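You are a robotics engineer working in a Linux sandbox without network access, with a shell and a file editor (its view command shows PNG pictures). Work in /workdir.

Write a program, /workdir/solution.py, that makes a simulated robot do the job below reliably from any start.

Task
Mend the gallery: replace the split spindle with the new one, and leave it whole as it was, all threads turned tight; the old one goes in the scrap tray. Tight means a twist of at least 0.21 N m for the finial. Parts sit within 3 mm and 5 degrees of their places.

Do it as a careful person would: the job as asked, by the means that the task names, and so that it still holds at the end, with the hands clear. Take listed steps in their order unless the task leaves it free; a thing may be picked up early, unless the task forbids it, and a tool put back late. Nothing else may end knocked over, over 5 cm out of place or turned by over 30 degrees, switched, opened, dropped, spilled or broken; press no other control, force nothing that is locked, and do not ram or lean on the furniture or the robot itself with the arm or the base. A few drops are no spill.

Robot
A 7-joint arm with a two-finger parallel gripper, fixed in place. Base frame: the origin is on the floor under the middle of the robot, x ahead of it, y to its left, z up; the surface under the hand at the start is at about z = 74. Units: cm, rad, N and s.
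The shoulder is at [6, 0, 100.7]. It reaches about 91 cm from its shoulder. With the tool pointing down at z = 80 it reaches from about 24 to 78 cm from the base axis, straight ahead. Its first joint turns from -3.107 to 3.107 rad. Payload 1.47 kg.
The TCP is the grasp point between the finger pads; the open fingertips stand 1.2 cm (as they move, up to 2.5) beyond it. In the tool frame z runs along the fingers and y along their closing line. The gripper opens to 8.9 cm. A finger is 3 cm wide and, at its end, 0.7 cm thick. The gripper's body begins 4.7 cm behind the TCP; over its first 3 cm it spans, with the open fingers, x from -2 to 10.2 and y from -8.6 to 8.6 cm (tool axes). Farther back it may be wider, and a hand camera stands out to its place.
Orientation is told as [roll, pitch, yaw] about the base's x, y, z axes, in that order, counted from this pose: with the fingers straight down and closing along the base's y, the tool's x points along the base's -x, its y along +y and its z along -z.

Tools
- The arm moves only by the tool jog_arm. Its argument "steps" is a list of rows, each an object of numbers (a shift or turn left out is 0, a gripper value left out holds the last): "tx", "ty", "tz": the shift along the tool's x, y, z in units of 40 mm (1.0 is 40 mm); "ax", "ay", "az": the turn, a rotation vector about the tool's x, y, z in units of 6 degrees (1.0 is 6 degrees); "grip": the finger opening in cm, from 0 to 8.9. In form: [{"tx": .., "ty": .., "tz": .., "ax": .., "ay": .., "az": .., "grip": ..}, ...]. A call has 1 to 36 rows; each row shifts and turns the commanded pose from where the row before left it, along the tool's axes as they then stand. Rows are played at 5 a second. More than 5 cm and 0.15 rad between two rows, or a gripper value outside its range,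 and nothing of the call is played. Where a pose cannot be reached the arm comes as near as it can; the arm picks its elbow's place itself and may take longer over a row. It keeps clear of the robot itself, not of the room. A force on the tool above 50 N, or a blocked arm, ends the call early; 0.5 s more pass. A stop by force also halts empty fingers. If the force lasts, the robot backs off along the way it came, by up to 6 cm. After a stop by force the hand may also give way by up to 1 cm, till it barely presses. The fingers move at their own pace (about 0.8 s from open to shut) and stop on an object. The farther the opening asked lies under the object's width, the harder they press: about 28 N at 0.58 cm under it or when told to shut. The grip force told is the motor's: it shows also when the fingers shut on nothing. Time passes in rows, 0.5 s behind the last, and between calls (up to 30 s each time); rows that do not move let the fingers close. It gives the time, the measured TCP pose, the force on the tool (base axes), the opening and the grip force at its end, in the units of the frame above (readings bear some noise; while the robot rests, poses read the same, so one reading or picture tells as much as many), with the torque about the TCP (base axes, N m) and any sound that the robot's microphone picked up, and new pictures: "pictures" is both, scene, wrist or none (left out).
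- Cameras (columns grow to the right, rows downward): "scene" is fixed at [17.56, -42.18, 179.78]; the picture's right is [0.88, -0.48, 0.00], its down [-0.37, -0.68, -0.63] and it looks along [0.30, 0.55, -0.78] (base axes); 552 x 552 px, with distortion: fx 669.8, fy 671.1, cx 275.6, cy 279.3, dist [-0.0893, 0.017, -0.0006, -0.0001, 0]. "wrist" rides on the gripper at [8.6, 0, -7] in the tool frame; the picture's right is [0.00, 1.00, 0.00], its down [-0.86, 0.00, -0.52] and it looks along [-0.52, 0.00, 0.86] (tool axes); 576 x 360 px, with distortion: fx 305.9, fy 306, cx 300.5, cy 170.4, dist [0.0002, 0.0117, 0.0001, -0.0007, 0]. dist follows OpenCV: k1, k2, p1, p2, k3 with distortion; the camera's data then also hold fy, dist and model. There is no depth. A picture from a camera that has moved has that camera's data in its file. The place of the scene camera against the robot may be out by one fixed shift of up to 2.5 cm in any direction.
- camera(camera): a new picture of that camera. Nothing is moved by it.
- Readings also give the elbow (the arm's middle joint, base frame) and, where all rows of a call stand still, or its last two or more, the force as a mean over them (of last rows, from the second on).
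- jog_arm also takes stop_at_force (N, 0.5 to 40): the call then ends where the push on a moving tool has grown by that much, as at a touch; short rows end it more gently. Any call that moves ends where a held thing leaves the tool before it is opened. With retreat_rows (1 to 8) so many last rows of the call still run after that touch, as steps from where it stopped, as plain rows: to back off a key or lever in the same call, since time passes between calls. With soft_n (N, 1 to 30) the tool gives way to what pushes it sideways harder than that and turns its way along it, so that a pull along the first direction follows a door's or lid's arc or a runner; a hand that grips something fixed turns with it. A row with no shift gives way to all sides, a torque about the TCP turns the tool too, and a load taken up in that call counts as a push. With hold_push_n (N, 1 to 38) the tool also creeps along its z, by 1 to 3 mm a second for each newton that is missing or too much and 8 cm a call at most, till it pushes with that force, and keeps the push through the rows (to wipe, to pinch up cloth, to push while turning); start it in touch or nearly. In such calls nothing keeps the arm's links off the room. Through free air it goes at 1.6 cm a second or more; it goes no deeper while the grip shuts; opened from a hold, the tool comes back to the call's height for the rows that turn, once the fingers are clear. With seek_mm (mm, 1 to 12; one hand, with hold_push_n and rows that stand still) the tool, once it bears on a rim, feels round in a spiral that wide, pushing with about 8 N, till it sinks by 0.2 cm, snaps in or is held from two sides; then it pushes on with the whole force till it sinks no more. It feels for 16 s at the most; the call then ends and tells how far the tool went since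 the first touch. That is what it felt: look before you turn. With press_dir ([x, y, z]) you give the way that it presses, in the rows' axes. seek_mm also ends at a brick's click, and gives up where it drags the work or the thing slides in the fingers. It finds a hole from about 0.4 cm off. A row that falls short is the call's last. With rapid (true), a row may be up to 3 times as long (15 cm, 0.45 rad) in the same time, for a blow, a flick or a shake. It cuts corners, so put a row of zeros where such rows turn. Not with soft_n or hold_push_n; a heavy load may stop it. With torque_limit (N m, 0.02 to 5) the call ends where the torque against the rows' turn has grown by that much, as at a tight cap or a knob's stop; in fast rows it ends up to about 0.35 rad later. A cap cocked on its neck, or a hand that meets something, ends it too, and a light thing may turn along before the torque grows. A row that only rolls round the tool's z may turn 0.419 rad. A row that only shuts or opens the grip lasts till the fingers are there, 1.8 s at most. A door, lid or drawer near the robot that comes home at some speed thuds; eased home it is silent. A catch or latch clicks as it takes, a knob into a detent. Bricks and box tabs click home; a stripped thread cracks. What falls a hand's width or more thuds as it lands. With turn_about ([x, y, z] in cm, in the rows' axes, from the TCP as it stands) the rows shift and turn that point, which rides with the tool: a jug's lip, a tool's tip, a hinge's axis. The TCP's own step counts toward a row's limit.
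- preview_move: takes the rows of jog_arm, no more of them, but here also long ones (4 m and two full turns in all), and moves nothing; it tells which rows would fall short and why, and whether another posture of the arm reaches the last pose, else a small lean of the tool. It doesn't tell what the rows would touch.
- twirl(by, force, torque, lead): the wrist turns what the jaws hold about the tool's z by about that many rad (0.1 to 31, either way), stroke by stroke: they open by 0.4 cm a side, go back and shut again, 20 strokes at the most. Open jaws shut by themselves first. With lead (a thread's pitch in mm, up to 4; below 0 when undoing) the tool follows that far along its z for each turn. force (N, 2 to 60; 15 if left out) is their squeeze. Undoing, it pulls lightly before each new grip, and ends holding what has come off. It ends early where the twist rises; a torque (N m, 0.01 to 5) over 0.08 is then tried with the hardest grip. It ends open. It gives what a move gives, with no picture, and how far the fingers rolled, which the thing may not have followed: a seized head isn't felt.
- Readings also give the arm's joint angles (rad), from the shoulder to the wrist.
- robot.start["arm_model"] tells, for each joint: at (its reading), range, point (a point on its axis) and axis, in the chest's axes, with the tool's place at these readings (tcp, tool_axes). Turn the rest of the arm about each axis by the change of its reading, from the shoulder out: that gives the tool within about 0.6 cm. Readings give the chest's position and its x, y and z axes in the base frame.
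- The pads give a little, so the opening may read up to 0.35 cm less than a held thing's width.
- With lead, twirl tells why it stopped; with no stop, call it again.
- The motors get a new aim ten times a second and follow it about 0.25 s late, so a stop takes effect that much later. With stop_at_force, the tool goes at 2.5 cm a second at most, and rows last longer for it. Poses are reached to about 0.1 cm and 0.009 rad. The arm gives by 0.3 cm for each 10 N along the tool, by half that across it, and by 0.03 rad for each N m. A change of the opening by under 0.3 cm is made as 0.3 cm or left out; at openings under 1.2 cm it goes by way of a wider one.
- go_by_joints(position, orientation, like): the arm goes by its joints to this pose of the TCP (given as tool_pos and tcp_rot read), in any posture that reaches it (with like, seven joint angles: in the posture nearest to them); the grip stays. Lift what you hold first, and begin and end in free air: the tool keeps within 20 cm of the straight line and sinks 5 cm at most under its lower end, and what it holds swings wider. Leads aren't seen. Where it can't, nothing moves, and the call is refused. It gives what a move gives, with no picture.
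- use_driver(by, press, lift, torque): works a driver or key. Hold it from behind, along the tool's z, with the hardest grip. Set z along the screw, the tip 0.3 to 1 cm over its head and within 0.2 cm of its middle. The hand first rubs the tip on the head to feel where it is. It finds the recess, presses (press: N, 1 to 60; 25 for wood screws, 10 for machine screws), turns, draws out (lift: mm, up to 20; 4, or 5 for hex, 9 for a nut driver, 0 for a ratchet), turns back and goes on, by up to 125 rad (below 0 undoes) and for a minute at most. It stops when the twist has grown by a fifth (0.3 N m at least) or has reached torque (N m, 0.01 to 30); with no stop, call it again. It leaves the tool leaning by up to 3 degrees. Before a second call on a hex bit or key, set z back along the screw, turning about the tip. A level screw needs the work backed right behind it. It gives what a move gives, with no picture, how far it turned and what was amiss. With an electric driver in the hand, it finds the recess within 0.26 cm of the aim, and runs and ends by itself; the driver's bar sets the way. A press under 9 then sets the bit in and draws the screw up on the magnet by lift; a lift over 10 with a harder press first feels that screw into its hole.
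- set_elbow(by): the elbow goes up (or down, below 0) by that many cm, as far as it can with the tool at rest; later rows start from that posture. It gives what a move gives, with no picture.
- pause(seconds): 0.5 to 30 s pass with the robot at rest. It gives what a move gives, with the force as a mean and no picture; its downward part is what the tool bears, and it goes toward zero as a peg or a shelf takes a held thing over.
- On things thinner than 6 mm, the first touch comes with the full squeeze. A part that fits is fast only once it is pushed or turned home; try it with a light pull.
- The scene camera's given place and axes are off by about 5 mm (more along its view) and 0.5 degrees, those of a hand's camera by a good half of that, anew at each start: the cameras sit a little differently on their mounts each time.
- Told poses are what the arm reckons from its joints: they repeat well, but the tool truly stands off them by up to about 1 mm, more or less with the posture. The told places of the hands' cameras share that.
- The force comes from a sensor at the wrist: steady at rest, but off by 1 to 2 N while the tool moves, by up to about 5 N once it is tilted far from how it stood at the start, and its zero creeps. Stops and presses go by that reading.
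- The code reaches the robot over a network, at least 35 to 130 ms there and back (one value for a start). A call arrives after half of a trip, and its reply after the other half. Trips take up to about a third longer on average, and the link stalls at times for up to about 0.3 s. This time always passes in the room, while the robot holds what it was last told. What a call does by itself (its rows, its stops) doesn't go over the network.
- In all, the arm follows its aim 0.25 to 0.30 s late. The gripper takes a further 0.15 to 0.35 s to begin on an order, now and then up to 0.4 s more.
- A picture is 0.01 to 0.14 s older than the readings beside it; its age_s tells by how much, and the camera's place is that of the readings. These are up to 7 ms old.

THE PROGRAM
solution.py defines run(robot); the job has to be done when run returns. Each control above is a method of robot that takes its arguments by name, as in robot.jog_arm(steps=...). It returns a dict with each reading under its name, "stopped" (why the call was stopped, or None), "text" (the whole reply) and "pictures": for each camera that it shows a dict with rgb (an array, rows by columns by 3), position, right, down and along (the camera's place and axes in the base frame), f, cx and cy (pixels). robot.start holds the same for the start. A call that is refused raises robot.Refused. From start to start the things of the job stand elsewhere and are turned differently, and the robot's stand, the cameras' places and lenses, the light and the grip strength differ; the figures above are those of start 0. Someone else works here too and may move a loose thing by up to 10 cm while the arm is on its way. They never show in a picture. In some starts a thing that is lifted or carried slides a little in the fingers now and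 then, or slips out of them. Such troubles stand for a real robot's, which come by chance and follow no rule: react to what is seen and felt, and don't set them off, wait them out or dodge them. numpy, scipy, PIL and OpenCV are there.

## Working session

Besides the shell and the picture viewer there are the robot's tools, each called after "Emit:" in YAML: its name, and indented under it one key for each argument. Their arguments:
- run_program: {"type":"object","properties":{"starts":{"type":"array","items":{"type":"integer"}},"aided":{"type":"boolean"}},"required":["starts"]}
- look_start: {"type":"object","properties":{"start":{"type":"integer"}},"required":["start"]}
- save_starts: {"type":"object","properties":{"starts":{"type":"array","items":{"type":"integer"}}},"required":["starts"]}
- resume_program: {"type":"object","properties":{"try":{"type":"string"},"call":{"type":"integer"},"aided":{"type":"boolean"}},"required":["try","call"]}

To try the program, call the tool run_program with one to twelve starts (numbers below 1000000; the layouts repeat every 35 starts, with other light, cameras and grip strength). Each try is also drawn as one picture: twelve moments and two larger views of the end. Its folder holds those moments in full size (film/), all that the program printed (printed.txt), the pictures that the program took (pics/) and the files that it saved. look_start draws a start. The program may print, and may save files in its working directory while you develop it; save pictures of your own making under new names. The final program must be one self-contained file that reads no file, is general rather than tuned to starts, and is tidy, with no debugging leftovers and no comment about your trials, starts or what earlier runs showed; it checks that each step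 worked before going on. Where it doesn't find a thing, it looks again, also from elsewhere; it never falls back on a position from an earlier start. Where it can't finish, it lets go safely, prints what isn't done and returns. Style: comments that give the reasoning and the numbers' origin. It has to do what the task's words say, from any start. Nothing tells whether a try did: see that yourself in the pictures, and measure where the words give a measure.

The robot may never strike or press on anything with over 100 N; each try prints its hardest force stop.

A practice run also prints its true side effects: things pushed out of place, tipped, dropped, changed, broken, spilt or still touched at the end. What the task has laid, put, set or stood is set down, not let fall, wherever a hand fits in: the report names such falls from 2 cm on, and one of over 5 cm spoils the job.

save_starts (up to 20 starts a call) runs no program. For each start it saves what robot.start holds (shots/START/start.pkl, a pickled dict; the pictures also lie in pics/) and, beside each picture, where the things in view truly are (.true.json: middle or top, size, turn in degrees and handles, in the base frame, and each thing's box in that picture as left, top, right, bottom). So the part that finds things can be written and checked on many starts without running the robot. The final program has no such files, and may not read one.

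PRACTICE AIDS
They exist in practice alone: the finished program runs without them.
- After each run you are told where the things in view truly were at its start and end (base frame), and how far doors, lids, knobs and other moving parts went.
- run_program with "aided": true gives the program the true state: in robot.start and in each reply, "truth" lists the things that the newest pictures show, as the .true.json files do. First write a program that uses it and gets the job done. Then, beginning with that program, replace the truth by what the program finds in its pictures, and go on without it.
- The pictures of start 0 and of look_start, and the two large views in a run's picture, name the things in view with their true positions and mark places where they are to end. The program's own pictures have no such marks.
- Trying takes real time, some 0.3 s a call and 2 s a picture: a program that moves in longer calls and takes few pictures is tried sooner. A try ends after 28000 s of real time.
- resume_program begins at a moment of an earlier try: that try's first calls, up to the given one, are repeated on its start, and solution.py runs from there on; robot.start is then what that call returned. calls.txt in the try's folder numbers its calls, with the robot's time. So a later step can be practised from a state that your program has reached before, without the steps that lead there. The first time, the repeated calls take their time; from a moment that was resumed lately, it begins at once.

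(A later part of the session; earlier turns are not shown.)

Emit:
run_program:
  starts: [63,64,65,66,67,68,69,70,71,72,73,74]

```text
start 63: the program ran to its end; ended at 1038 s after 512 calls; force stops 0; side effects: none; picture: runs/045_start63/film.png
truly, at the start (base frame, cm): spindle middle [68.0, 31.0, 78.5], turned -90.0 degrees; spindle middle [68.0, 26.0, 78.5], turned -90.0 degrees; spindle middle [68.0, 21.0, 78.5], turned -90.0 degrees; spindle middle [63.8, 47.8, 78.7], turned -100.0 degrees; spindle middle [68.0, 11.0, 78.5], turned -90.0 degrees; top rail middle [68.0, 21.0, 82.0], turned -90.0 degrees; capping middle [68.0, 21.0, 83.2], turned -90.0 degrees; finial middle [68.0, 36.0, 85.7], turned -90.0 degrees; finial middle [68.0, 6.0, 85.7], turned -90.0 degrees; split spindle middle [68.0, 16.0, 78.5], turned -90.0 degrees; scrap tray top [72.0, -9.0, 74.4], turned -90.0 degrees
truly, at the end (base frame, cm): spindle middle [68.0, 31.0, 78.5], turned -90.0 degrees; spindle middle [68.0, 26.0, 78.5], turned -90.0 degrees; spindle middle [68.0, 21.0, 78.5], turned -90.0 degrees; spindle middle [68.0, 16.0, 78.5], turned -139.0 degrees; spindle middle [68.0, 11.0, 78.5], turned -90.0 degrees; capping middle [68.0, 21.0, 83.2], turned -90.0 degrees; finial middle [68.0, 36.0, 85.7], turned 6.0 degrees; finial middle [68.0, 6.0, 85.7], turned 32.0 degrees; split spindle middle [70.1, -9.1, 75.3], turned -90.0 degrees; scrap tray top [72.0, -9.0, 74.4], turned -90.0 degrees; spindle block middle [63.8, 47.8, 75.2], turned -95.0 degrees; scrap tray middle [72.0, -9.0, 75.7], turned -90.0 degrees; leaflet middle [96.4, 21.6, 87.3], turned -109.0 degrees

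start 64: the program ran to its end; ended at 841 s after 493 calls; force stops 0; side effects: none; picture: runs/045_start64/film.png
truly, at the start (base frame, cm): spindle middle [58.0, 41.0, 78.5], turned -90.0 degrees; spindle middle [58.0, 36.0, 78.5], turned -90.0 degrees; spindle middle [58.0, 31.0, 78.5], turned -90.0 degrees; spindle middle [46.0, 50.6, 78.7], turned -85.0 degrees; spindle middle [58.0, 21.0, 78.5], turned -90.0 degrees; top rail middle [58.0, 31.0, 82.0], turned -90.0 degrees; capping middle [58.0, 31.0, 83.2], turned -90.0 degrees; finial middle [58.0, 46.0, 85.7], turned -90.0 degrees; finial middle [58.0, 16.0, 85.7], turned -90.0 degrees; split spindle middle [58.0, 26.0, 78.5], turned -90.0 degrees; scrap tray top [62.0, 1.0, 74.4], turned -90.0 degrees
truly, at the end (base frame, cm): spindle middle [58.0, 41.0, 78.5], turned -90.0 degrees; spindle middle [58.0, 36.0, 78.5], turned -90.0 degrees; spindle middle [58.0, 31.0, 78.5], turned -90.0 degrees; spindle middle [58.0, 26.0, 78.5], turned -136.0 degrees; spindle middle [58.0, 21.0, 78.5], turned -90.0 degrees; top rail middle [58.0, 31.0, 82.0], turned -90.0 degrees; capping middle [58.0, 31.0, 83.2], turned -90.0 degrees; finial middle [58.0, 46.0, 85.7], turned 19.0 degrees; finial middle [58.0, 16.0, 85.7], turned 20.0 degrees; split spindle middle [60.3, 1.0, 75.3], turned -90.0 degrees; scrap tray top [62.1, 1.0, 74.4], turned -90.0 degrees; spindle block middle [46.0, 50.6, 75.2], turned -80.0 degrees; scrap tray middle [62.1, 1.0, 75.7], turned -90.0 degrees; leaflet middle [88.0, 28.2, 87.3], turned -96.0 degrees

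start 65: the program ran to its end; ended at 784 s after 418 calls; force stops 0; side effects: none; picture: runs/045_start65/film.png
truly, at the start (base frame, cm): spindle middle [58.0, 36.0, 78.5], turned -90.0 degrees; spindle middle [58.0, 31.0, 78.5], turned -90.0 degrees; spindle middle [58.0, 26.0, 78.5], turned -90.0 degrees; spindle middle [63.8, 51.3, 78.7], turned -71.0 degrees; spindle middle [58.0, 16.0, 78.5], turned -90.0 degrees; top rail middle [58.0, 26.0, 82.0], turned -90.0 degrees; capping middle [58.0, 26.0, 83.2], turned -90.0 degrees; finial middle [58.0, 41.0, 85.7], turned -90.0 degrees; finial middle [58.0, 11.0, 85.7], turned -90.0 degrees; split spindle middle [58.0, 21.0, 78.5], turned -90.0 degrees; scrap tray top [62.0, -4.0, 74.4], turned -90.0 degrees; scrap tray middle [62.0, -4.0, 75.7], turned -90.0 degrees
truly, at the end (base frame, cm): spindle middle [58.0, 36.0, 78.5], turned -90.0 degrees; spindle middle [58.0, 31.0, 78.5], turned -90.0 degrees; spindle middle [58.0, 26.0, 78.5], turned -90.0 degrees; spindle middle [58.0, 21.0, 78.5], turned -112.0 degrees; spindle middle [58.0, 16.0, 78.5], turned -90.0 degrees; top rail middle [58.0, 26.0, 82.0], turned -90.0 degrees; capping middle [58.0, 26.1, 83.2], turned -90.0 degrees; finial middle [58.0, 41.0, 85.7], turned 46.0 degrees; finial middle [58.0, 11.0, 85.7], turned 60.0 degrees; split spindle middle [60.2, -4.1, 75.3], turned -90.0 degrees; scrap tray top [62.1, -4.0, 74.4], turned -90.0 degrees; spindle block middle [63.8, 51.3, 75.2], turned -66.0 degrees; scrap tray middle [62.1, -4.0, 75.7], turned -90.0 degrees; leaflet middle [84.4, 17.5, 87.3], turned -91.0 degrees

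start 66: the program ran to its end; ended at 808 s after 426 calls; force stops 0; side effects: none; picture: runs/045_start66/film.png
truly, at the start (base frame, cm): spindle middle [53.0, 36.0, 78.5], turned -90.0 degrees; spindle middle [53.0, 31.0, 78.5], turned -90.0 degrees; spindle middle [53.0, 26.0, 78.5], turned -90.0 degrees; spindle middle [45.9, 52.4, 78.7], turned -57.0 degrees; spindle middle [53.0, 16.0, 78.5], turned -90.0 degrees; top rail middle [53.0, 26.0, 82.0], turned -90.0 degrees; capping middle [53.0, 26.0, 83.2], turned -90.0 degrees; finial middle [53.0, 41.0, 85.7], turned -90.0 degrees; finial middle [53.0, 11.0, 85.7], turned -90.0 degrees; split spindle middle [53.0, 21.0, 78.5], turned -90.0 degrees; scrap tray top [57.0, -4.0, 74.4], turned -90.0 degrees; spindle block middle [45.9, 52.4, 75.2], turned -52.0 degrees
truly, at the end (base frame, cm): spindle middle [53.0, 36.0, 78.5], turned -90.0 degrees; spindle middle [53.0, 31.0, 78.5], turned -90.0 degrees; spindle middle [53.0, 26.0, 78.5], turned -90.0 degrees; spindle middle [53.0, 21.0, 78.5], turned -109.0 degrees; spindle middle [53.0, 16.0, 78.5], turned -90.0 degrees; top rail middle [53.0, 26.0, 82.0], turned -90.0 degrees; capping middle [53.0, 25.9, 83.2], turned -90.0 degrees; finial middle [53.0, 41.0, 85.7], turned 52.0 degrees; finial middle [53.0, 11.0, 85.7], turned 54.0 degrees; split spindle middle [55.3, -4.0, 75.3], turned -90.0 degrees; scrap tray top [57.0, -4.0, 74.4], turned -90.0 degrees; spindle block middle [45.9, 52.4, 75.2], turned -52.0 degrees; scrap tray middle [57.0, -4.0, 75.7], turned -90.0 degrees; leaflet middle [81.0, 29.1, 87.3], turned -75.0 degrees
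Mishap: the fingers met something over the top rail.

start 67: the program ran to its end; ended at 854 s after 486 calls; force stops 0; side effects: none; picture: runs/045_start67/film.png
truly, at the start (base frame, cm): spindle middle [48.0, 31.0, 78.5], turned -90.0 degrees; spindle middle [48.0, 26.0, 78.5], turned -90.0 degrees; spindle middle [48.0, 21.0, 78.5], turned -90.0 degrees; spindle middle [40.8, 46.2, 78.7], turned -130.0 degrees; spindle middle [48.0, 11.0, 78.5], turned -90.0 degrees; capping middle [48.0, 21.0, 83.2], turned -90.0 degrees; finial middle [48.0, 36.0, 85.7], turned -90.0 degrees; finial middle [48.0, 6.0, 85.7], turned -90.0 degrees; split spindle middle [48.0, 16.0, 78.5], turned -90.0 degrees; scrap tray top [52.0, -9.0, 74.4], turned -90.0 degrees; scrap tray middle [52.0, -9.0, 75.7], turned -90.0 degrees
truly, at the end (base frame, cm): spindle middle [48.0, 31.0, 78.5], turned -90.0 degrees; spindle middle [48.0, 26.0, 78.5], turned -90.0 degrees; spindle middle [48.0, 21.0, 78.5], turned -90.0 degrees; spindle middle [48.0, 16.0, 78.5], turned 177.0 degrees; spindle middle [48.0, 11.0, 78.5], turned -90.0 degrees; capping middle [48.1, 21.0, 83.2], turned -90.0 degrees; finial middle [48.0, 36.0, 85.7], turned 38.0 degrees; finial middle [48.0, 6.0, 85.7], turned 31.0 degrees; split spindle middle [50.0, -8.9, 75.3], turned -91.0 degrees; scrap tray top [52.0, -9.0, 74.4], turned -90.0 degrees; spindle block middle [40.8, 46.2, 75.2], turned -125.0 degrees; scrap tray middle [52.0, -9.0, 75.7], turned -90.0 degrees; leaflet middle [76.2, 30.2, 87.3], turned -104.0 degrees
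Mishap: the capping has slipped out of the fingers.

start 68: the program ran to its end; ended at 812 s after 444 calls; force stops 0; side effects: none; picture: runs/045_start68/film.png
truly, at the start (base frame, cm): spindle middle [58.0, 36.0, 78.5], turned -90.0 degrees; spindle middle [58.0, 31.0, 78.5], turned -90.0 degrees; spindle middle [58.0, 26.0, 78.5], turned -90.0 degrees; spindle middle [50.3, 44.1, 78.7], turned -126.0 degrees; spindle middle [58.0, 16.0, 78.5], turned -90.0 degrees; top rail middle [58.0, 26.0, 82.0], turned -90.0 degrees; capping middle [58.0, 26.0, 83.2], turned -90.0 degrees; finial middle [58.0, 41.0, 85.7], turned -90.0 degrees; finial middle [58.0, 11.0, 85.7], turned -90.0 degrees; split spindle middle [58.0, 21.0, 78.5], turned -90.0 degrees; scrap tray top [62.0, -4.0, 74.4], turned -90.0 degrees
truly, at the end (base frame, cm): spindle middle [58.0, 36.0, 78.5], turned -90.0 degrees; spindle middle [58.0, 31.0, 78.5], turned -90.0 degrees; spindle middle [58.0, 26.0, 78.5], turned -90.0 degrees; spindle middle [58.0, 21.0, 78.5], turned -172.0 degrees; spindle middle [58.0, 16.0, 78.5], turned -90.0 degrees; top rail middle [58.1, 26.0, 82.0], turned -90.0 degrees; capping middle [58.1, 26.0, 83.2], turned -90.0 degrees; finial middle [58.0, 41.0, 85.7], turned 25.0 degrees; finial middle [58.0, 11.0, 85.7], turned 32.0 degrees; split spindle middle [60.6, -4.0, 75.3], turned -90.0 degrees; scrap tray top [62.1, -4.0, 74.4], turned -90.0 degrees; spindle block middle [50.3, 44.1, 75.2], turned -121.0 degrees; leaflet middle [82.9, 36.0, 87.3], turned -81.0 degrees; scrap tray middle [62.1, -4.0, 75.7], turned -90.0 degrees
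Mishap: the fingers met something over the capping.

start 69: the program ran to its end; ended at 750 s after 413 calls; force stops 0; side effects: none; picture: runs/045_start69/film.png
truly, at the start (base frame, cm): spindle middle [58.0, 31.0, 78.5], turned -90.0 degrees; spindle middle [58.0, 26.0, 78.5], turned -90.0 degrees; spindle middle [58.0, 21.0, 78.5], turned -90.0 degrees; spindle middle [50.5, 37.4, 78.7], turned -84.0 degrees; spindle middle [58.0, 11.0, 78.5], turned -90.0 degrees; top rail middle [58.0, 21.0, 82.0], turned -90.0 degrees; capping middle [58.0, 21.0, 83.2], turned -90.0 degrees; finial middle [58.0, 36.0, 85.7], turned -90.0 degrees; finial middle [58.0, 6.0, 85.7], turned -90.0 degrees; split spindle middle [58.0, 16.0, 78.5], turned -90.0 degrees; scrap tray top [62.0, -9.0, 74.4], turned -90.0 degrees; spindle block middle [50.5, 37.4, 75.2], turned -79.0 degrees
truly, at the end (base frame, cm): spindle middle [58.0, 31.0, 78.5], turned -90.0 degrees; spindle middle [58.0, 26.0, 78.5], turned -90.0 degrees; spindle middle [58.0, 21.0, 78.5], turned -90.0 degrees; spindle middle [58.0, 16.0, 78.5], turned -124.0 degrees; spindle middle [58.0, 11.0, 78.5], turned -90.0 degrees; top rail middle [58.0, 21.0, 82.0], turned -90.0 degrees; capping middle [58.1, 21.0, 83.2], turned -90.0 degrees; finial middle [58.0, 36.0, 85.7], turned 56.0 degrees; finial middle [58.0, 6.0, 85.7], turned 50.0 degrees; split spindle middle [61.1, -9.1, 75.3], turned -90.0 degrees; scrap tray top [62.0, -9.0, 74.4], turned -90.0 degrees; spindle block middle [50.5, 37.4, 75.2], turned -79.0 degrees; scrap tray middle [62.0, -9.0, 75.7], turned -90.0 degrees; leaflet middle [83.8, 33.2, 87.3], turned -81.0 degrees

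start 70: the program ran to its end; ended at 801 s after 409 calls; force stops 0; side effects: none; picture: runs/045_start70/film.png
truly, at the start (base frame, cm): spindle middle [53.0, 41.0, 78.5], turned -90.0 degrees; spindle middle [53.0, 36.0, 78.5], turned -90.0 degrees; spindle middle [53.0, 31.0, 78.5], turned -90.0 degrees; spindle middle [60.9, 51.5, 78.7], turned -111.0 degrees; spindle middle [53.0, 21.0, 78.5], turned -90.0 degrees; top rail middle [53.0, 31.0, 82.0], turned -90.0 degrees; capping middle [53.0, 31.0, 83.2], turned -90.0 degrees; finial middle [53.0, 46.0, 85.7], turned -90.0 degrees; finial middle [53.0, 16.0, 85.7], turned -90.0 degrees; split spindle middle [53.0, 26.0, 78.5], turned -90.0 degrees; scrap tray top [57.0, 1.0, 74.4], turned -90.0 degrees
truly, at the end (base frame, cm): spindle middle [53.0, 41.0, 78.5], turned -90.0 degrees; spindle middle [53.0, 36.0, 78.5], turned -90.0 degrees; spindle middle [53.0, 31.0, 78.5], turned -90.0 degrees; spindle middle [53.0, 26.0, 78.5], turned -154.0 degrees; spindle middle [53.0, 21.0, 78.5], turned -90.0 degrees; top rail middle [53.0, 31.0, 82.0], turned -90.0 degrees; capping middle [53.1, 31.0, 83.2], turned -90.0 degrees; finial middle [53.0, 46.0, 85.7], turned 40.0 degrees; finial middle [53.0, 16.0, 85.7], turned 49.0 degrees; split spindle middle [55.9, 1.1, 75.3], turned -90.0 degrees; scrap tray top [57.1, 1.0, 74.4], turned -90.0 degrees; spindle block middle [60.9, 51.5, 75.2], turned -106.0 degrees; scrap tray middle [57.1, 1.0, 75.7], turned -90.0 degrees

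start 71: the program ran to its end; ended at 794 s after 433 calls; force stops 0; side effects: none; picture: runs/045_start71/film.png
truly, at the start (base frame, cm): spindle middle [53.0, 46.0, 78.5], turned -90.0 degrees; spindle middle [53.0, 41.0, 78.5], turned -90.0 degrees; spindle middle [53.0, 36.0, 78.5], turned -90.0 degrees; spindle middle [60.7, 53.7, 78.7], turned -83.0 degrees; spindle middle [53.0, 26.0, 78.5], turned -90.0 degrees; top rail middle [53.0, 36.0, 82.0], turned -90.0 degrees; capping middle [53.0, 36.0, 83.2], turned -90.0 degrees; finial middle [53.0, 51.0, 85.7], turned -90.0 degrees; finial middle [53.0, 21.0, 85.7], turned -90.0 degrees; split spindle middle [53.0, 31.0, 78.5], turned -90.0 degrees; scrap tray top [57.0, 6.0, 74.4], turned -90.0 degrees
truly, at the end (base frame, cm): spindle middle [53.0, 46.0, 78.5], turned -90.0 degrees; spindle middle [53.0, 41.0, 78.5], turned -90.0 degrees; spindle middle [53.0, 36.0, 78.5], turned -90.0 degrees; spindle middle [53.0, 31.0, 78.5], turned -128.0 degrees; spindle middle [53.0, 26.0, 78.5], turned -90.0 degrees; capping middle [52.9, 36.0, 83.2], turned -90.0 degrees; finial middle [53.0, 51.0, 85.7], turned 23.0 degrees; finial middle [53.0, 21.0, 85.7], turned 26.0 degrees; split spindle middle [55.4, 6.0, 75.3], turned -90.0 degrees; scrap tray top [57.0, 6.0, 74.4], turned -90.0 degrees; spindle block middle [60.7, 53.7, 75.2], turned -78.0 degrees; scrap tray middle [57.0, 6.0, 75.7], turned -90.0 degrees

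start 72: the program ran to its end; ended at 1076 s after 518 calls; force stops 0; side effects: none; picture: runs/045_start72/film.png
truly, at the start (base frame, cm): spindle middle [73.5, -1.4, 78.5], turned -135.0 degrees; spindle middle [70.0, -4.9, 78.5], turned -135.0 degrees; spindle middle [66.5, -8.5, 78.5], turned -135.0 degrees; spindle middle [86.5, 3.5, 78.7], turned -140.0 degrees; spindle middle [59.4, -15.6, 78.5], turned -135.0 degrees; top rail middle [66.5, -8.5, 82.0], turned -135.0 degrees; capping middle [66.5, -8.5, 83.2], turned -135.0 degrees; finial middle [77.1, 2.1, 85.7], turned -135.0 degrees; finial middle [55.9, -19.1, 85.7], turned -135.0 degrees; split spindle middle [62.9, -12.0, 78.5], turned -135.0 degrees; scrap tray top [48.1, -32.5, 74.4], turned -135.0 degrees; scrap tray middle [48.1, -32.5, 75.7], turned -135.0 degrees
truly, at the end (base frame, cm): spindle middle [73.5, -1.4, 78.5], turned -135.0 degrees; spindle middle [70.0, -4.9, 78.5], turned -135.0 degrees; spindle middle [66.5, -8.5, 78.5], turned -135.0 degrees; spindle middle [62.9, -12.0, 78.5], turned 172.0 degrees; spindle middle [59.4, -15.6, 78.5], turned -135.0 degrees; top rail middle [66.5, -8.4, 82.0], turned -135.0 degrees; capping middle [66.5, -8.5, 83.2], turned -135.0 degrees; finial middle [77.1, 2.1, 85.7], turned -29.0 degrees; finial middle [55.9, -19.1, 85.7], turned 2.0 degrees; split spindle middle [46.9, -31.2, 75.3], turned -131.0 degrees; scrap tray top [48.1, -32.6, 74.4], turned -135.0 degrees; spindle block middle [86.5, 3.5, 75.2], turned -135.0 degrees; scrap tray middle [48.1, -32.6, 75.7], turned -135.0 degrees

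start 73: the program ran to its end; ended at 826 s after 468 calls; force stops 0; side effects: none; picture: runs/045_start73/film.png
truly, at the start (base frame, cm): spindle middle [48.0, 41.0, 78.5], turned -90.0 degrees; spindle middle [48.0, 36.0, 78.5], turned -90.0 degrees; spindle middle [48.0, 31.0, 78.5], turned -90.0 degrees; spindle middle [40.6, 55.4, 78.7], turned -54.0 degrees; spindle middle [48.0, 21.0, 78.5], turned -90.0 degrees; capping middle [48.0, 31.0, 83.2], turned -90.0 degrees; finial middle [48.0, 46.0, 85.7], turned -90.0 degrees; finial middle [48.0, 16.0, 85.7], turned -90.0 degrees; split spindle middle [48.0, 26.0, 78.5], turned -90.0 degrees; scrap tray top [52.0, 1.0, 74.4], turned -90.0 degrees; leaflet middle [73.6, 43.3, 87.3], turned -95.0 degrees
truly, at the end (base frame, cm): spindle middle [48.0, 41.0, 78.5], turned -90.0 degrees; spindle middle [48.0, 36.0, 78.5], turned -90.0 degrees; spindle middle [48.0, 31.0, 78.5], turned -90.0 degrees; spindle middle [48.0, 26.0, 78.5], turned -112.0 degrees; spindle middle [48.0, 21.0, 78.5], turned -90.0 degrees; capping middle [48.1, 31.1, 83.2], turned -90.0 degrees; finial middle [48.0, 46.0, 85.7], turned 59.0 degrees; finial middle [48.0, 16.0, 85.7], turned 25.0 degrees; split spindle middle [50.2, 1.1, 75.3], turned -90.0 degrees; scrap tray top [52.0, 1.0, 74.4], turned -90.0 degrees; spindle block middle [40.6, 55.4, 75.2], turned -49.0 degrees; scrap tray middle [52.0, 1.0, 75.7], turned -90.0 degrees; leaflet middle [73.6, 43.3, 87.3], turned -95.0 degrees
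Mishap: the finial has to be gripped another way.

start 74: the program ran to its end; ended at 809 s after 444 calls; force stops 0; side effects: none; picture: runs/045_start74/film.png
truly, at the start (base frame, cm): spindle middle [53.0, 36.0, 78.5], turned -90.0 degrees; spindle middle [53.0, 31.0, 78.5], turned -90.0 degrees; spindle middle [53.0, 26.0, 78.5], turned -90.0 degrees; spindle middle [46.8, 54.2, 78.7], turned -55.0 degrees; spindle middle [53.0, 16.0, 78.5], turned -90.0 degrees; top rail middle [53.0, 26.0, 82.0], turned -90.0 degrees; capping middle [53.0, 26.0, 83.2], turned -90.0 degrees; finial middle [53.0, 41.0, 85.7], turned -90.0 degrees; finial middle [53.0, 11.0, 85.7], turned -90.0 degrees; split spindle middle [53.0, 21.0, 78.5], turned -90.0 degrees; scrap tray top [57.0, -4.0, 74.4], turned -90.0 degrees
truly, at the end (base frame, cm): spindle middle [53.0, 36.0, 78.5], turned -90.0 degrees; spindle middle [53.0, 31.0, 78.5], turned -90.0 degrees; spindle middle [53.0, 26.0, 78.5], turned -90.0 degrees; spindle middle [53.0, 21.0, 78.5], turned -107.0 degrees; spindle middle [53.0, 16.0, 78.5], turned -90.0 degrees; top rail middle [53.0, 26.0, 82.0], turned -90.0 degrees; capping middle [53.1, 25.9, 83.2], turned -90.0 degrees; finial middle [53.0, 41.0, 85.7], turned 48.0 degrees; finial middle [53.0, 11.0, 85.7], turned 50.0 degrees; split spindle middle [55.8, -4.0, 75.3], turned -90.0 degrees; scrap tray top [57.0, -4.0, 74.4], turned -90.0 degrees; spindle block middle [46.8, 54.2, 75.2], turned -50.0 degrees; scrap tray middle [57.0, -4.0, 75.7], turned -90.0 degrees; leaflet middle [83.7, 29.2, 87.3], turned -97.0 degrees
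```

View /workdir/runs/045_start67/film.png

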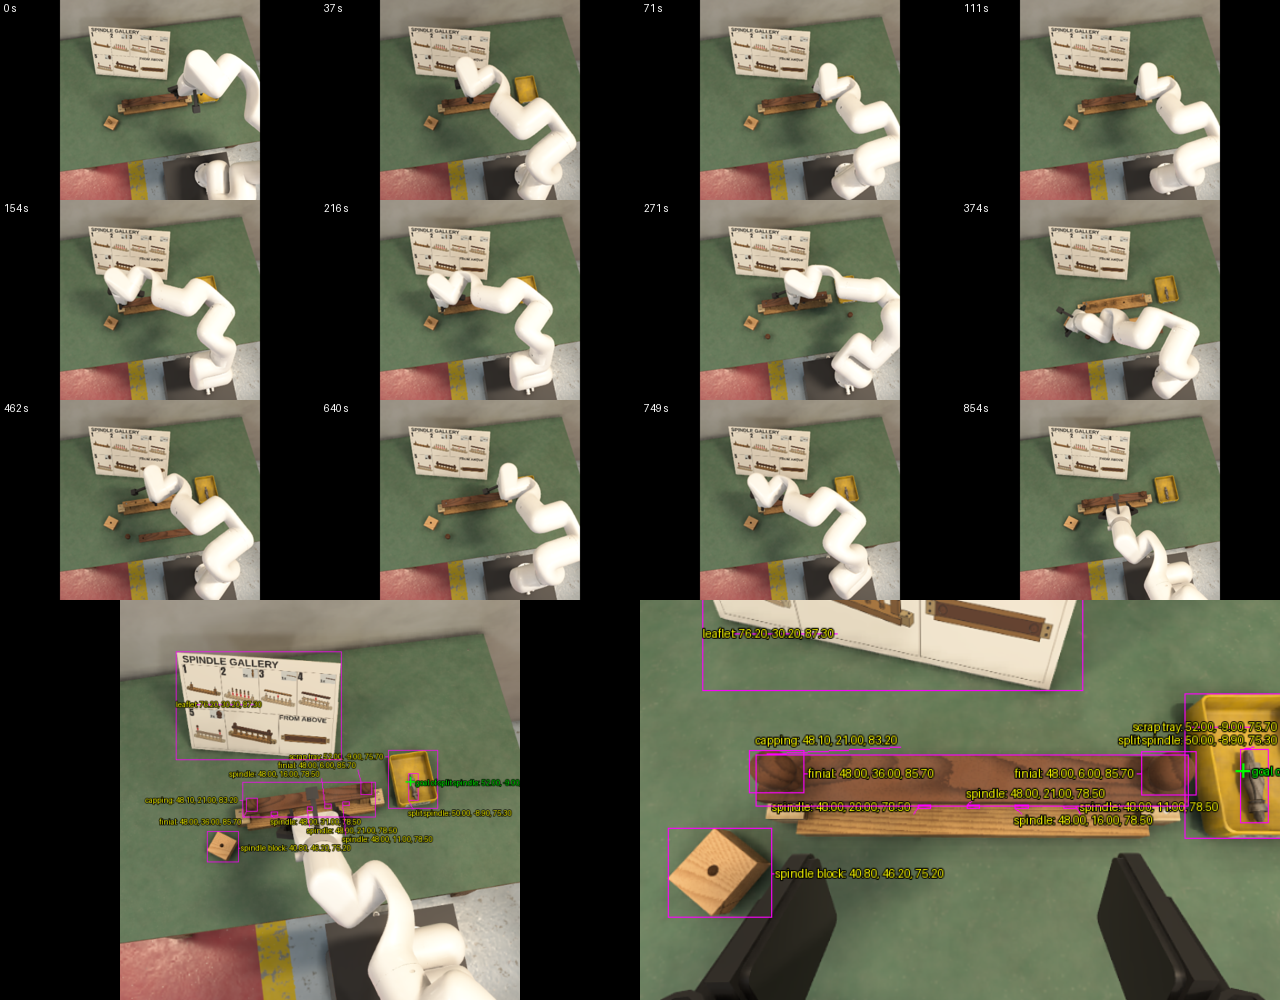

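View /workdir/runs/045_start73/film.png

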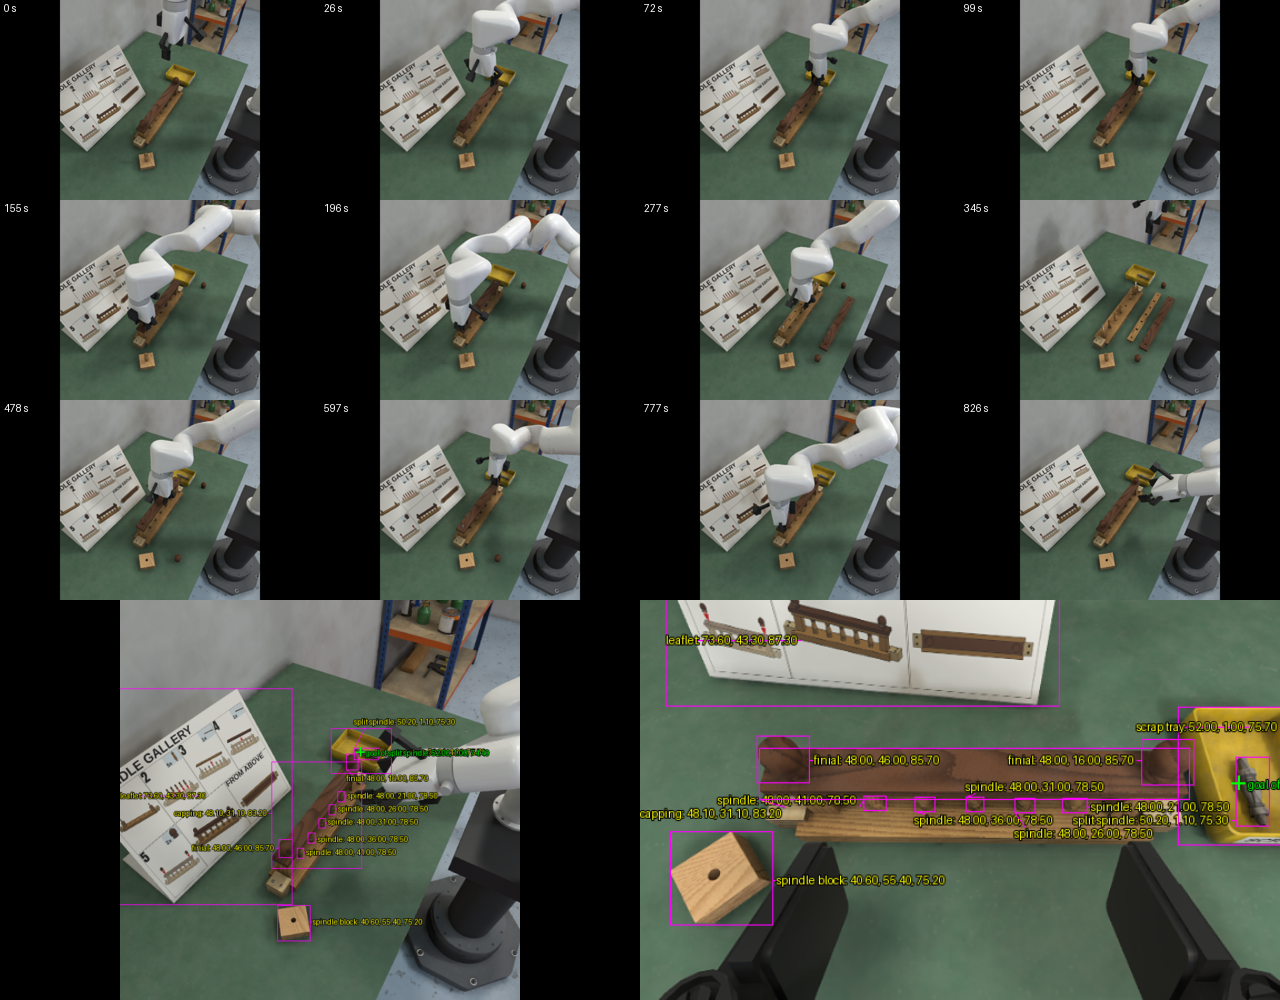

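```bash
cd /workdir/runs/045_start73; ls pics/*wrist.png | tail -9 | tr '\n' ' '; grep camera calls.txt | tail -9 | tr '\n' ';'; python3 - <<'EOF'
import cv2,glob,numpy as np
fs=sorted(glob.glob('pics/*wrist.png'))[-9:]
ims=[cv2.resize(cv2.imread(f),None,fx=0.7,fy=0.7) for f in fs]
for im,f in zip(ims,fs): cv2.putText(im,f[5:8],(5,20),0,0.6,(0,255,255),2)
cv2.imwrite('/tmp/o.png',np.vstack([np.hstack(ims[i:i+3]) for i in (0,3,6)]))
EOF
```

```text
pics/291_wrist.png pics/294_wrist.png pics/387_wrist.png pics/390_wrist.png pics/393_wrist.png pics/396_wrist.png pics/414_wrist.png pics/417_wrist.png pics/518_wrist.png 251 488.3 s camera;254 491.6 s camera;342 634.0 s camera;345 637.6 s camera;348 641.4 s camera;351 644.4 s camera;368 670.5 s camera;371 674.2 s camera;468 825.6 s camera;
```

View /tmp/o.png

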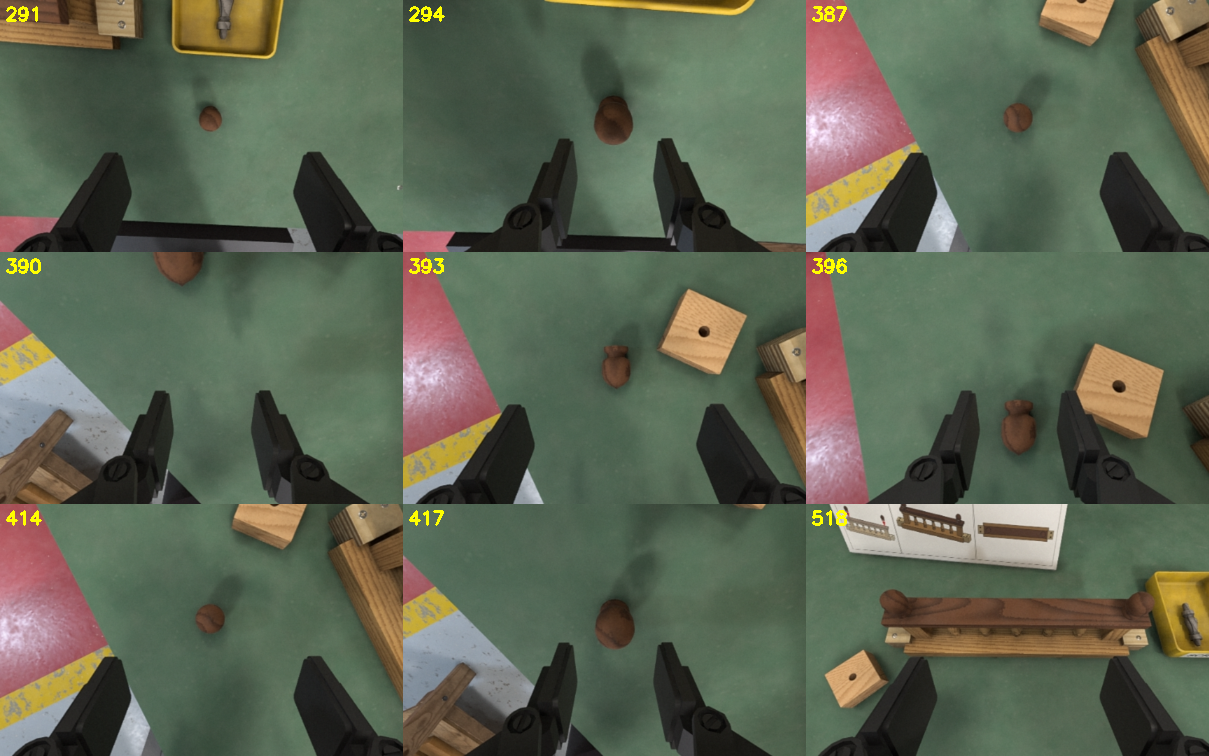

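```bash
cd /workdir; python3 - <<'EOF'
import ast,re,collections
src=open('solution.py').read(); t=ast.parse(src)
names=collections.Counter(re.findall(r'[A-Za-z_]\w*',re.sub(r'#.*|""".*?"""','',src)))
defs=[n.name for n in ast.walk(t) if isinstance(n,(ast.FunctionDef,ast.ClassDef))]+[x.id for n in ast.walk(t) if isinstance(n,ast.Assign) for tg in n.targets for x in ast.walk(tg) if isinstance(x,ast.Name)]
print('used once:',sorted({d for d in defs if names[d]<2}))
EOF
grep -n -i "trial\|start [0-9]\|earlier run\|debug\|truth\|todo" solution.py; grep -n "print(" solution.py; sed -n '/def go(self/,/def rise/p;/def drag/,/def let_go/p;/def swing/,/def open_to/p;/def screw_on/,/def inspect/p;/def attempt/,/def withdraw/p' solution.py
```

```text
used once: ['__add__', '__matmul__']
1372:                print(f"Mishap: {reason}.")
1410:                print(f"Not done, as {reason}: {'; '.join(undone)}.")
    def go(self, goal, gap=None):
        """Go up, across and down to the goal, no higher than it takes to pass everything by 1.5 cm."""
        arm = self.arm
        for again in (False, True):
            if again or arm.wound_up and not self.held:
                self.rise()
                arm.unwind()
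            start = arm.aim = arm.aim if arm.miss(arm.aim) < 0.3 else arm.pose
            width = max(arm.gap, gap or 0)
            at_ends = min(1.5, self.room([start], width) - 0.1, self.room([goal], width) - 0.1)
            for height in max(start.p[2], goal.p[2]) + np.arange(0, 24, 2.0):
                corners = [start, self.over(start, height - start.p[2]), self.over(goal, height - goal.p[2]), goal]
                up, level, down = ([arm.drawn_in(pose) for pose in arm.line(a, b, 2.5 if self.held else 4.0) + [b]
                                    if distance(a.p, b.p) + distance(a.R, b.R) > 0.01]
                                   for a, b in zip(corners, corners[1:]))
                if self.room([corners[1]] + level, width) >= 1.5 and self.room([start] + up + down, width) >= at_ends:
                    break
            arrived = arm.follow(up + level + down or [goal], grip=gap)
            self.check_grip()
            if arrived:
                return
            if arm.reading["stopped"]:
                arm.move(self.over(arm.aim, 4))
                raise Mishap("the hand met something on its way")
        raise Mishap("the arm could not reach a pose")

    def rise(self):
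    def drag(self, plank, grasps):
        """Press the spread fingertips on a plank and draw it along the table till one of these grasps of
        it has room. The pads hold it better than the table does, and one on its edge rolls flat."""
        arm, bench = self.arm, self.bench
        spread, tips = 6.0, 2.1   # the fingers' opening, and how far their tips then stand beyond the TCP
        middle, across = bench.on_table(plank.pose @ plank.middle), heading(plank.pose.yaw + np.pi / 2)
        top = middle + (PLANK if plank.upright else plank.width) * UP
        presses = [hand_at(top + aside * across, bearing(side * across), beyond=tips)
                   for aside in (0, 0.8, -0.8) for side in (1, -1)]
        presses = [press for press in presses if self.fits([press, self.over(press)], spread, plank)]
        spine = plank.pose @ (plank.middle + np.linspace((-17, 0, 0), (17, 0, 0), 18))
        for shift in sorted(bench.free_places(plank, (1, 1)) - middle, key=np.linalg.norm)[:300]:
            steps = np.linspace(0, shift, 8)[1:]
            press = next((pose for pose in presses if self.fits([pose + step for step in steps], spread, plank)), None)
            if press and (plank.upright or abs(shift @ across) > 2.5) \
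                    and bench.room(np.vstack([spine + step for step in steps]), plank) > 0.5 \
                    and any(self.fits([grasp + shift], plank.width + 1.8, plank, margin=1) for grasp in grasps):
                break
        else:
            raise Mishap(f"the {plank.name} is hemmed in")
        self.go(self.over(press), spread)
        self.sink(press, 2)
        arm.move(arm.aim + shift, step=0.3, hold_push_n=5)
        arm.aim = arm.pose
        arm.move(self.over(arm.aim))
        bench.free(plank, plank.pose + shift)

    def let_go(self):
    def swing(self, end, step=None, **options):
        """Swing the hand to this azimuth, along the thread if it grips; False if it was stopped."""
        start, step = self.azimuth, step or (0.13 if self.lean else 0.4)   # just under the limits for a row
        rate = (self.arm.opening == 0) / (2 * np.pi)
        azimuths = np.linspace(start, end, max(int(np.ceil(abs(end - start) / step)), 1) + 1)
        poses = [self.hand(a, self.turns + rate * (a - start)) for a in azimuths]
        # Only a pure roll may be that long, so a hand that is off the thread first gets a row back to it.
        on_thread = distance(self.arm.aim.p, poses[0].p) < 0.03 and distance(self.arm.aim.R, poses[0].R) < 0.001
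        free = self.arm.follow(poses[1:] if on_thread else poses, **options)
        self.turns += rate * (self.azimuth - start)
        return free

    def open_to(self, azimuth):
    def screw_on(self, finial):
        arm, thread = self.arm, Thread(self, finial, THREAD_TURNS)
        depth = STUD_TOP - FINIAL_SEAT - THREAD_TURNS * PITCH   # how far it slips on before the thread begins

        def grasps():
            if not finial.upright:
                return self.grasps_lying(finial.pose @ (0, 0, BALL), finial.pose.R[:, 2], (52, 46, -35, -28, 5, -5))
            return (finial_grasp(finial.pose.p, azimuth, lean) for lean in (thread.lean, *rad([0, 20, 35, 50]))
                    for azimuth in arm.outward(finial.pose.p) + SWINGS)

        if finial in self.bench.fitted:   # only from the thread's start can the turns be counted
            self.unscrew(finial)
        else:
            self.take(finial, grasps)
            self.lift(1.5)
        if abs(self.held_lean() - thread.lean) > 0.1:
            raise Mishap("the finial has to be gripped another way")
        for offset in (0, 0.6, -0.6):   # the seek finds the stud from 0.4 cm off
            top = thread.seat.p + (STUD_TOP - FINIAL_SEAT) * UP + offset * heading(thread.most)
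            rim = self.sound(self.hand_for(top, thread.most), 3)
            arm.settle(rim + 0.4 * UP)
            if self.sink(rim + -depth * UP, 3) > depth / 2:
                arm.seek()
            if arm.pose.p[2] < rim.p[2] - depth / 2:
                break
            self.lift(rim.p[2] + 2.5 - arm.aim.p[2])
        else:
            raise Mishap("the finial does not go onto its stud")
        self.bench.leave(finial, thread.seat)
        arm.grip(FINIAL_WIDTH + 1.8)   # that lets it stand straight on the stud
        arm.settle(thread.hand(thread.most))
        while thread.turns > -3:
            thread.open_to(thread.most)
            thread.shut()
            free = thread.swing(thread.least, torque_limit=0.15)
            if thread.turns < (-0.05 if free else 0.3) and thread.tighten() > TIGHT + 0.02:   # the reading's noise
                return self.let_go()
        self.let_go()
        raise Mishap("the finial does not get tight")

    def inspect(self):
    def attempt(self, step, *things):
        """Do a step; after a Mishap put down what is held, look again and begin the step anew."""
        for count in range(7):
            try:
                if self.held in self.bench.fitted:
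                    self.let_go()
                if self.held and (self.held is not self.bench.split or count > 3):
                    self.park()
                if count > 1 and not self.held:
                    self.review()
                return step(*things)
            except (Mishap, self.robot.Refused) as mishap:
                reason = str(mishap)
                print(f"Mishap: {reason}.")
                if isinstance(mishap, NotSeen):
                    for thing in things:   # it may have fallen onto its studs; the next grip there will tell
                        self.bench.leave(thing, self.bench.seat(thing))
        raise Stuck(reason)

    def withdraw(self):
```

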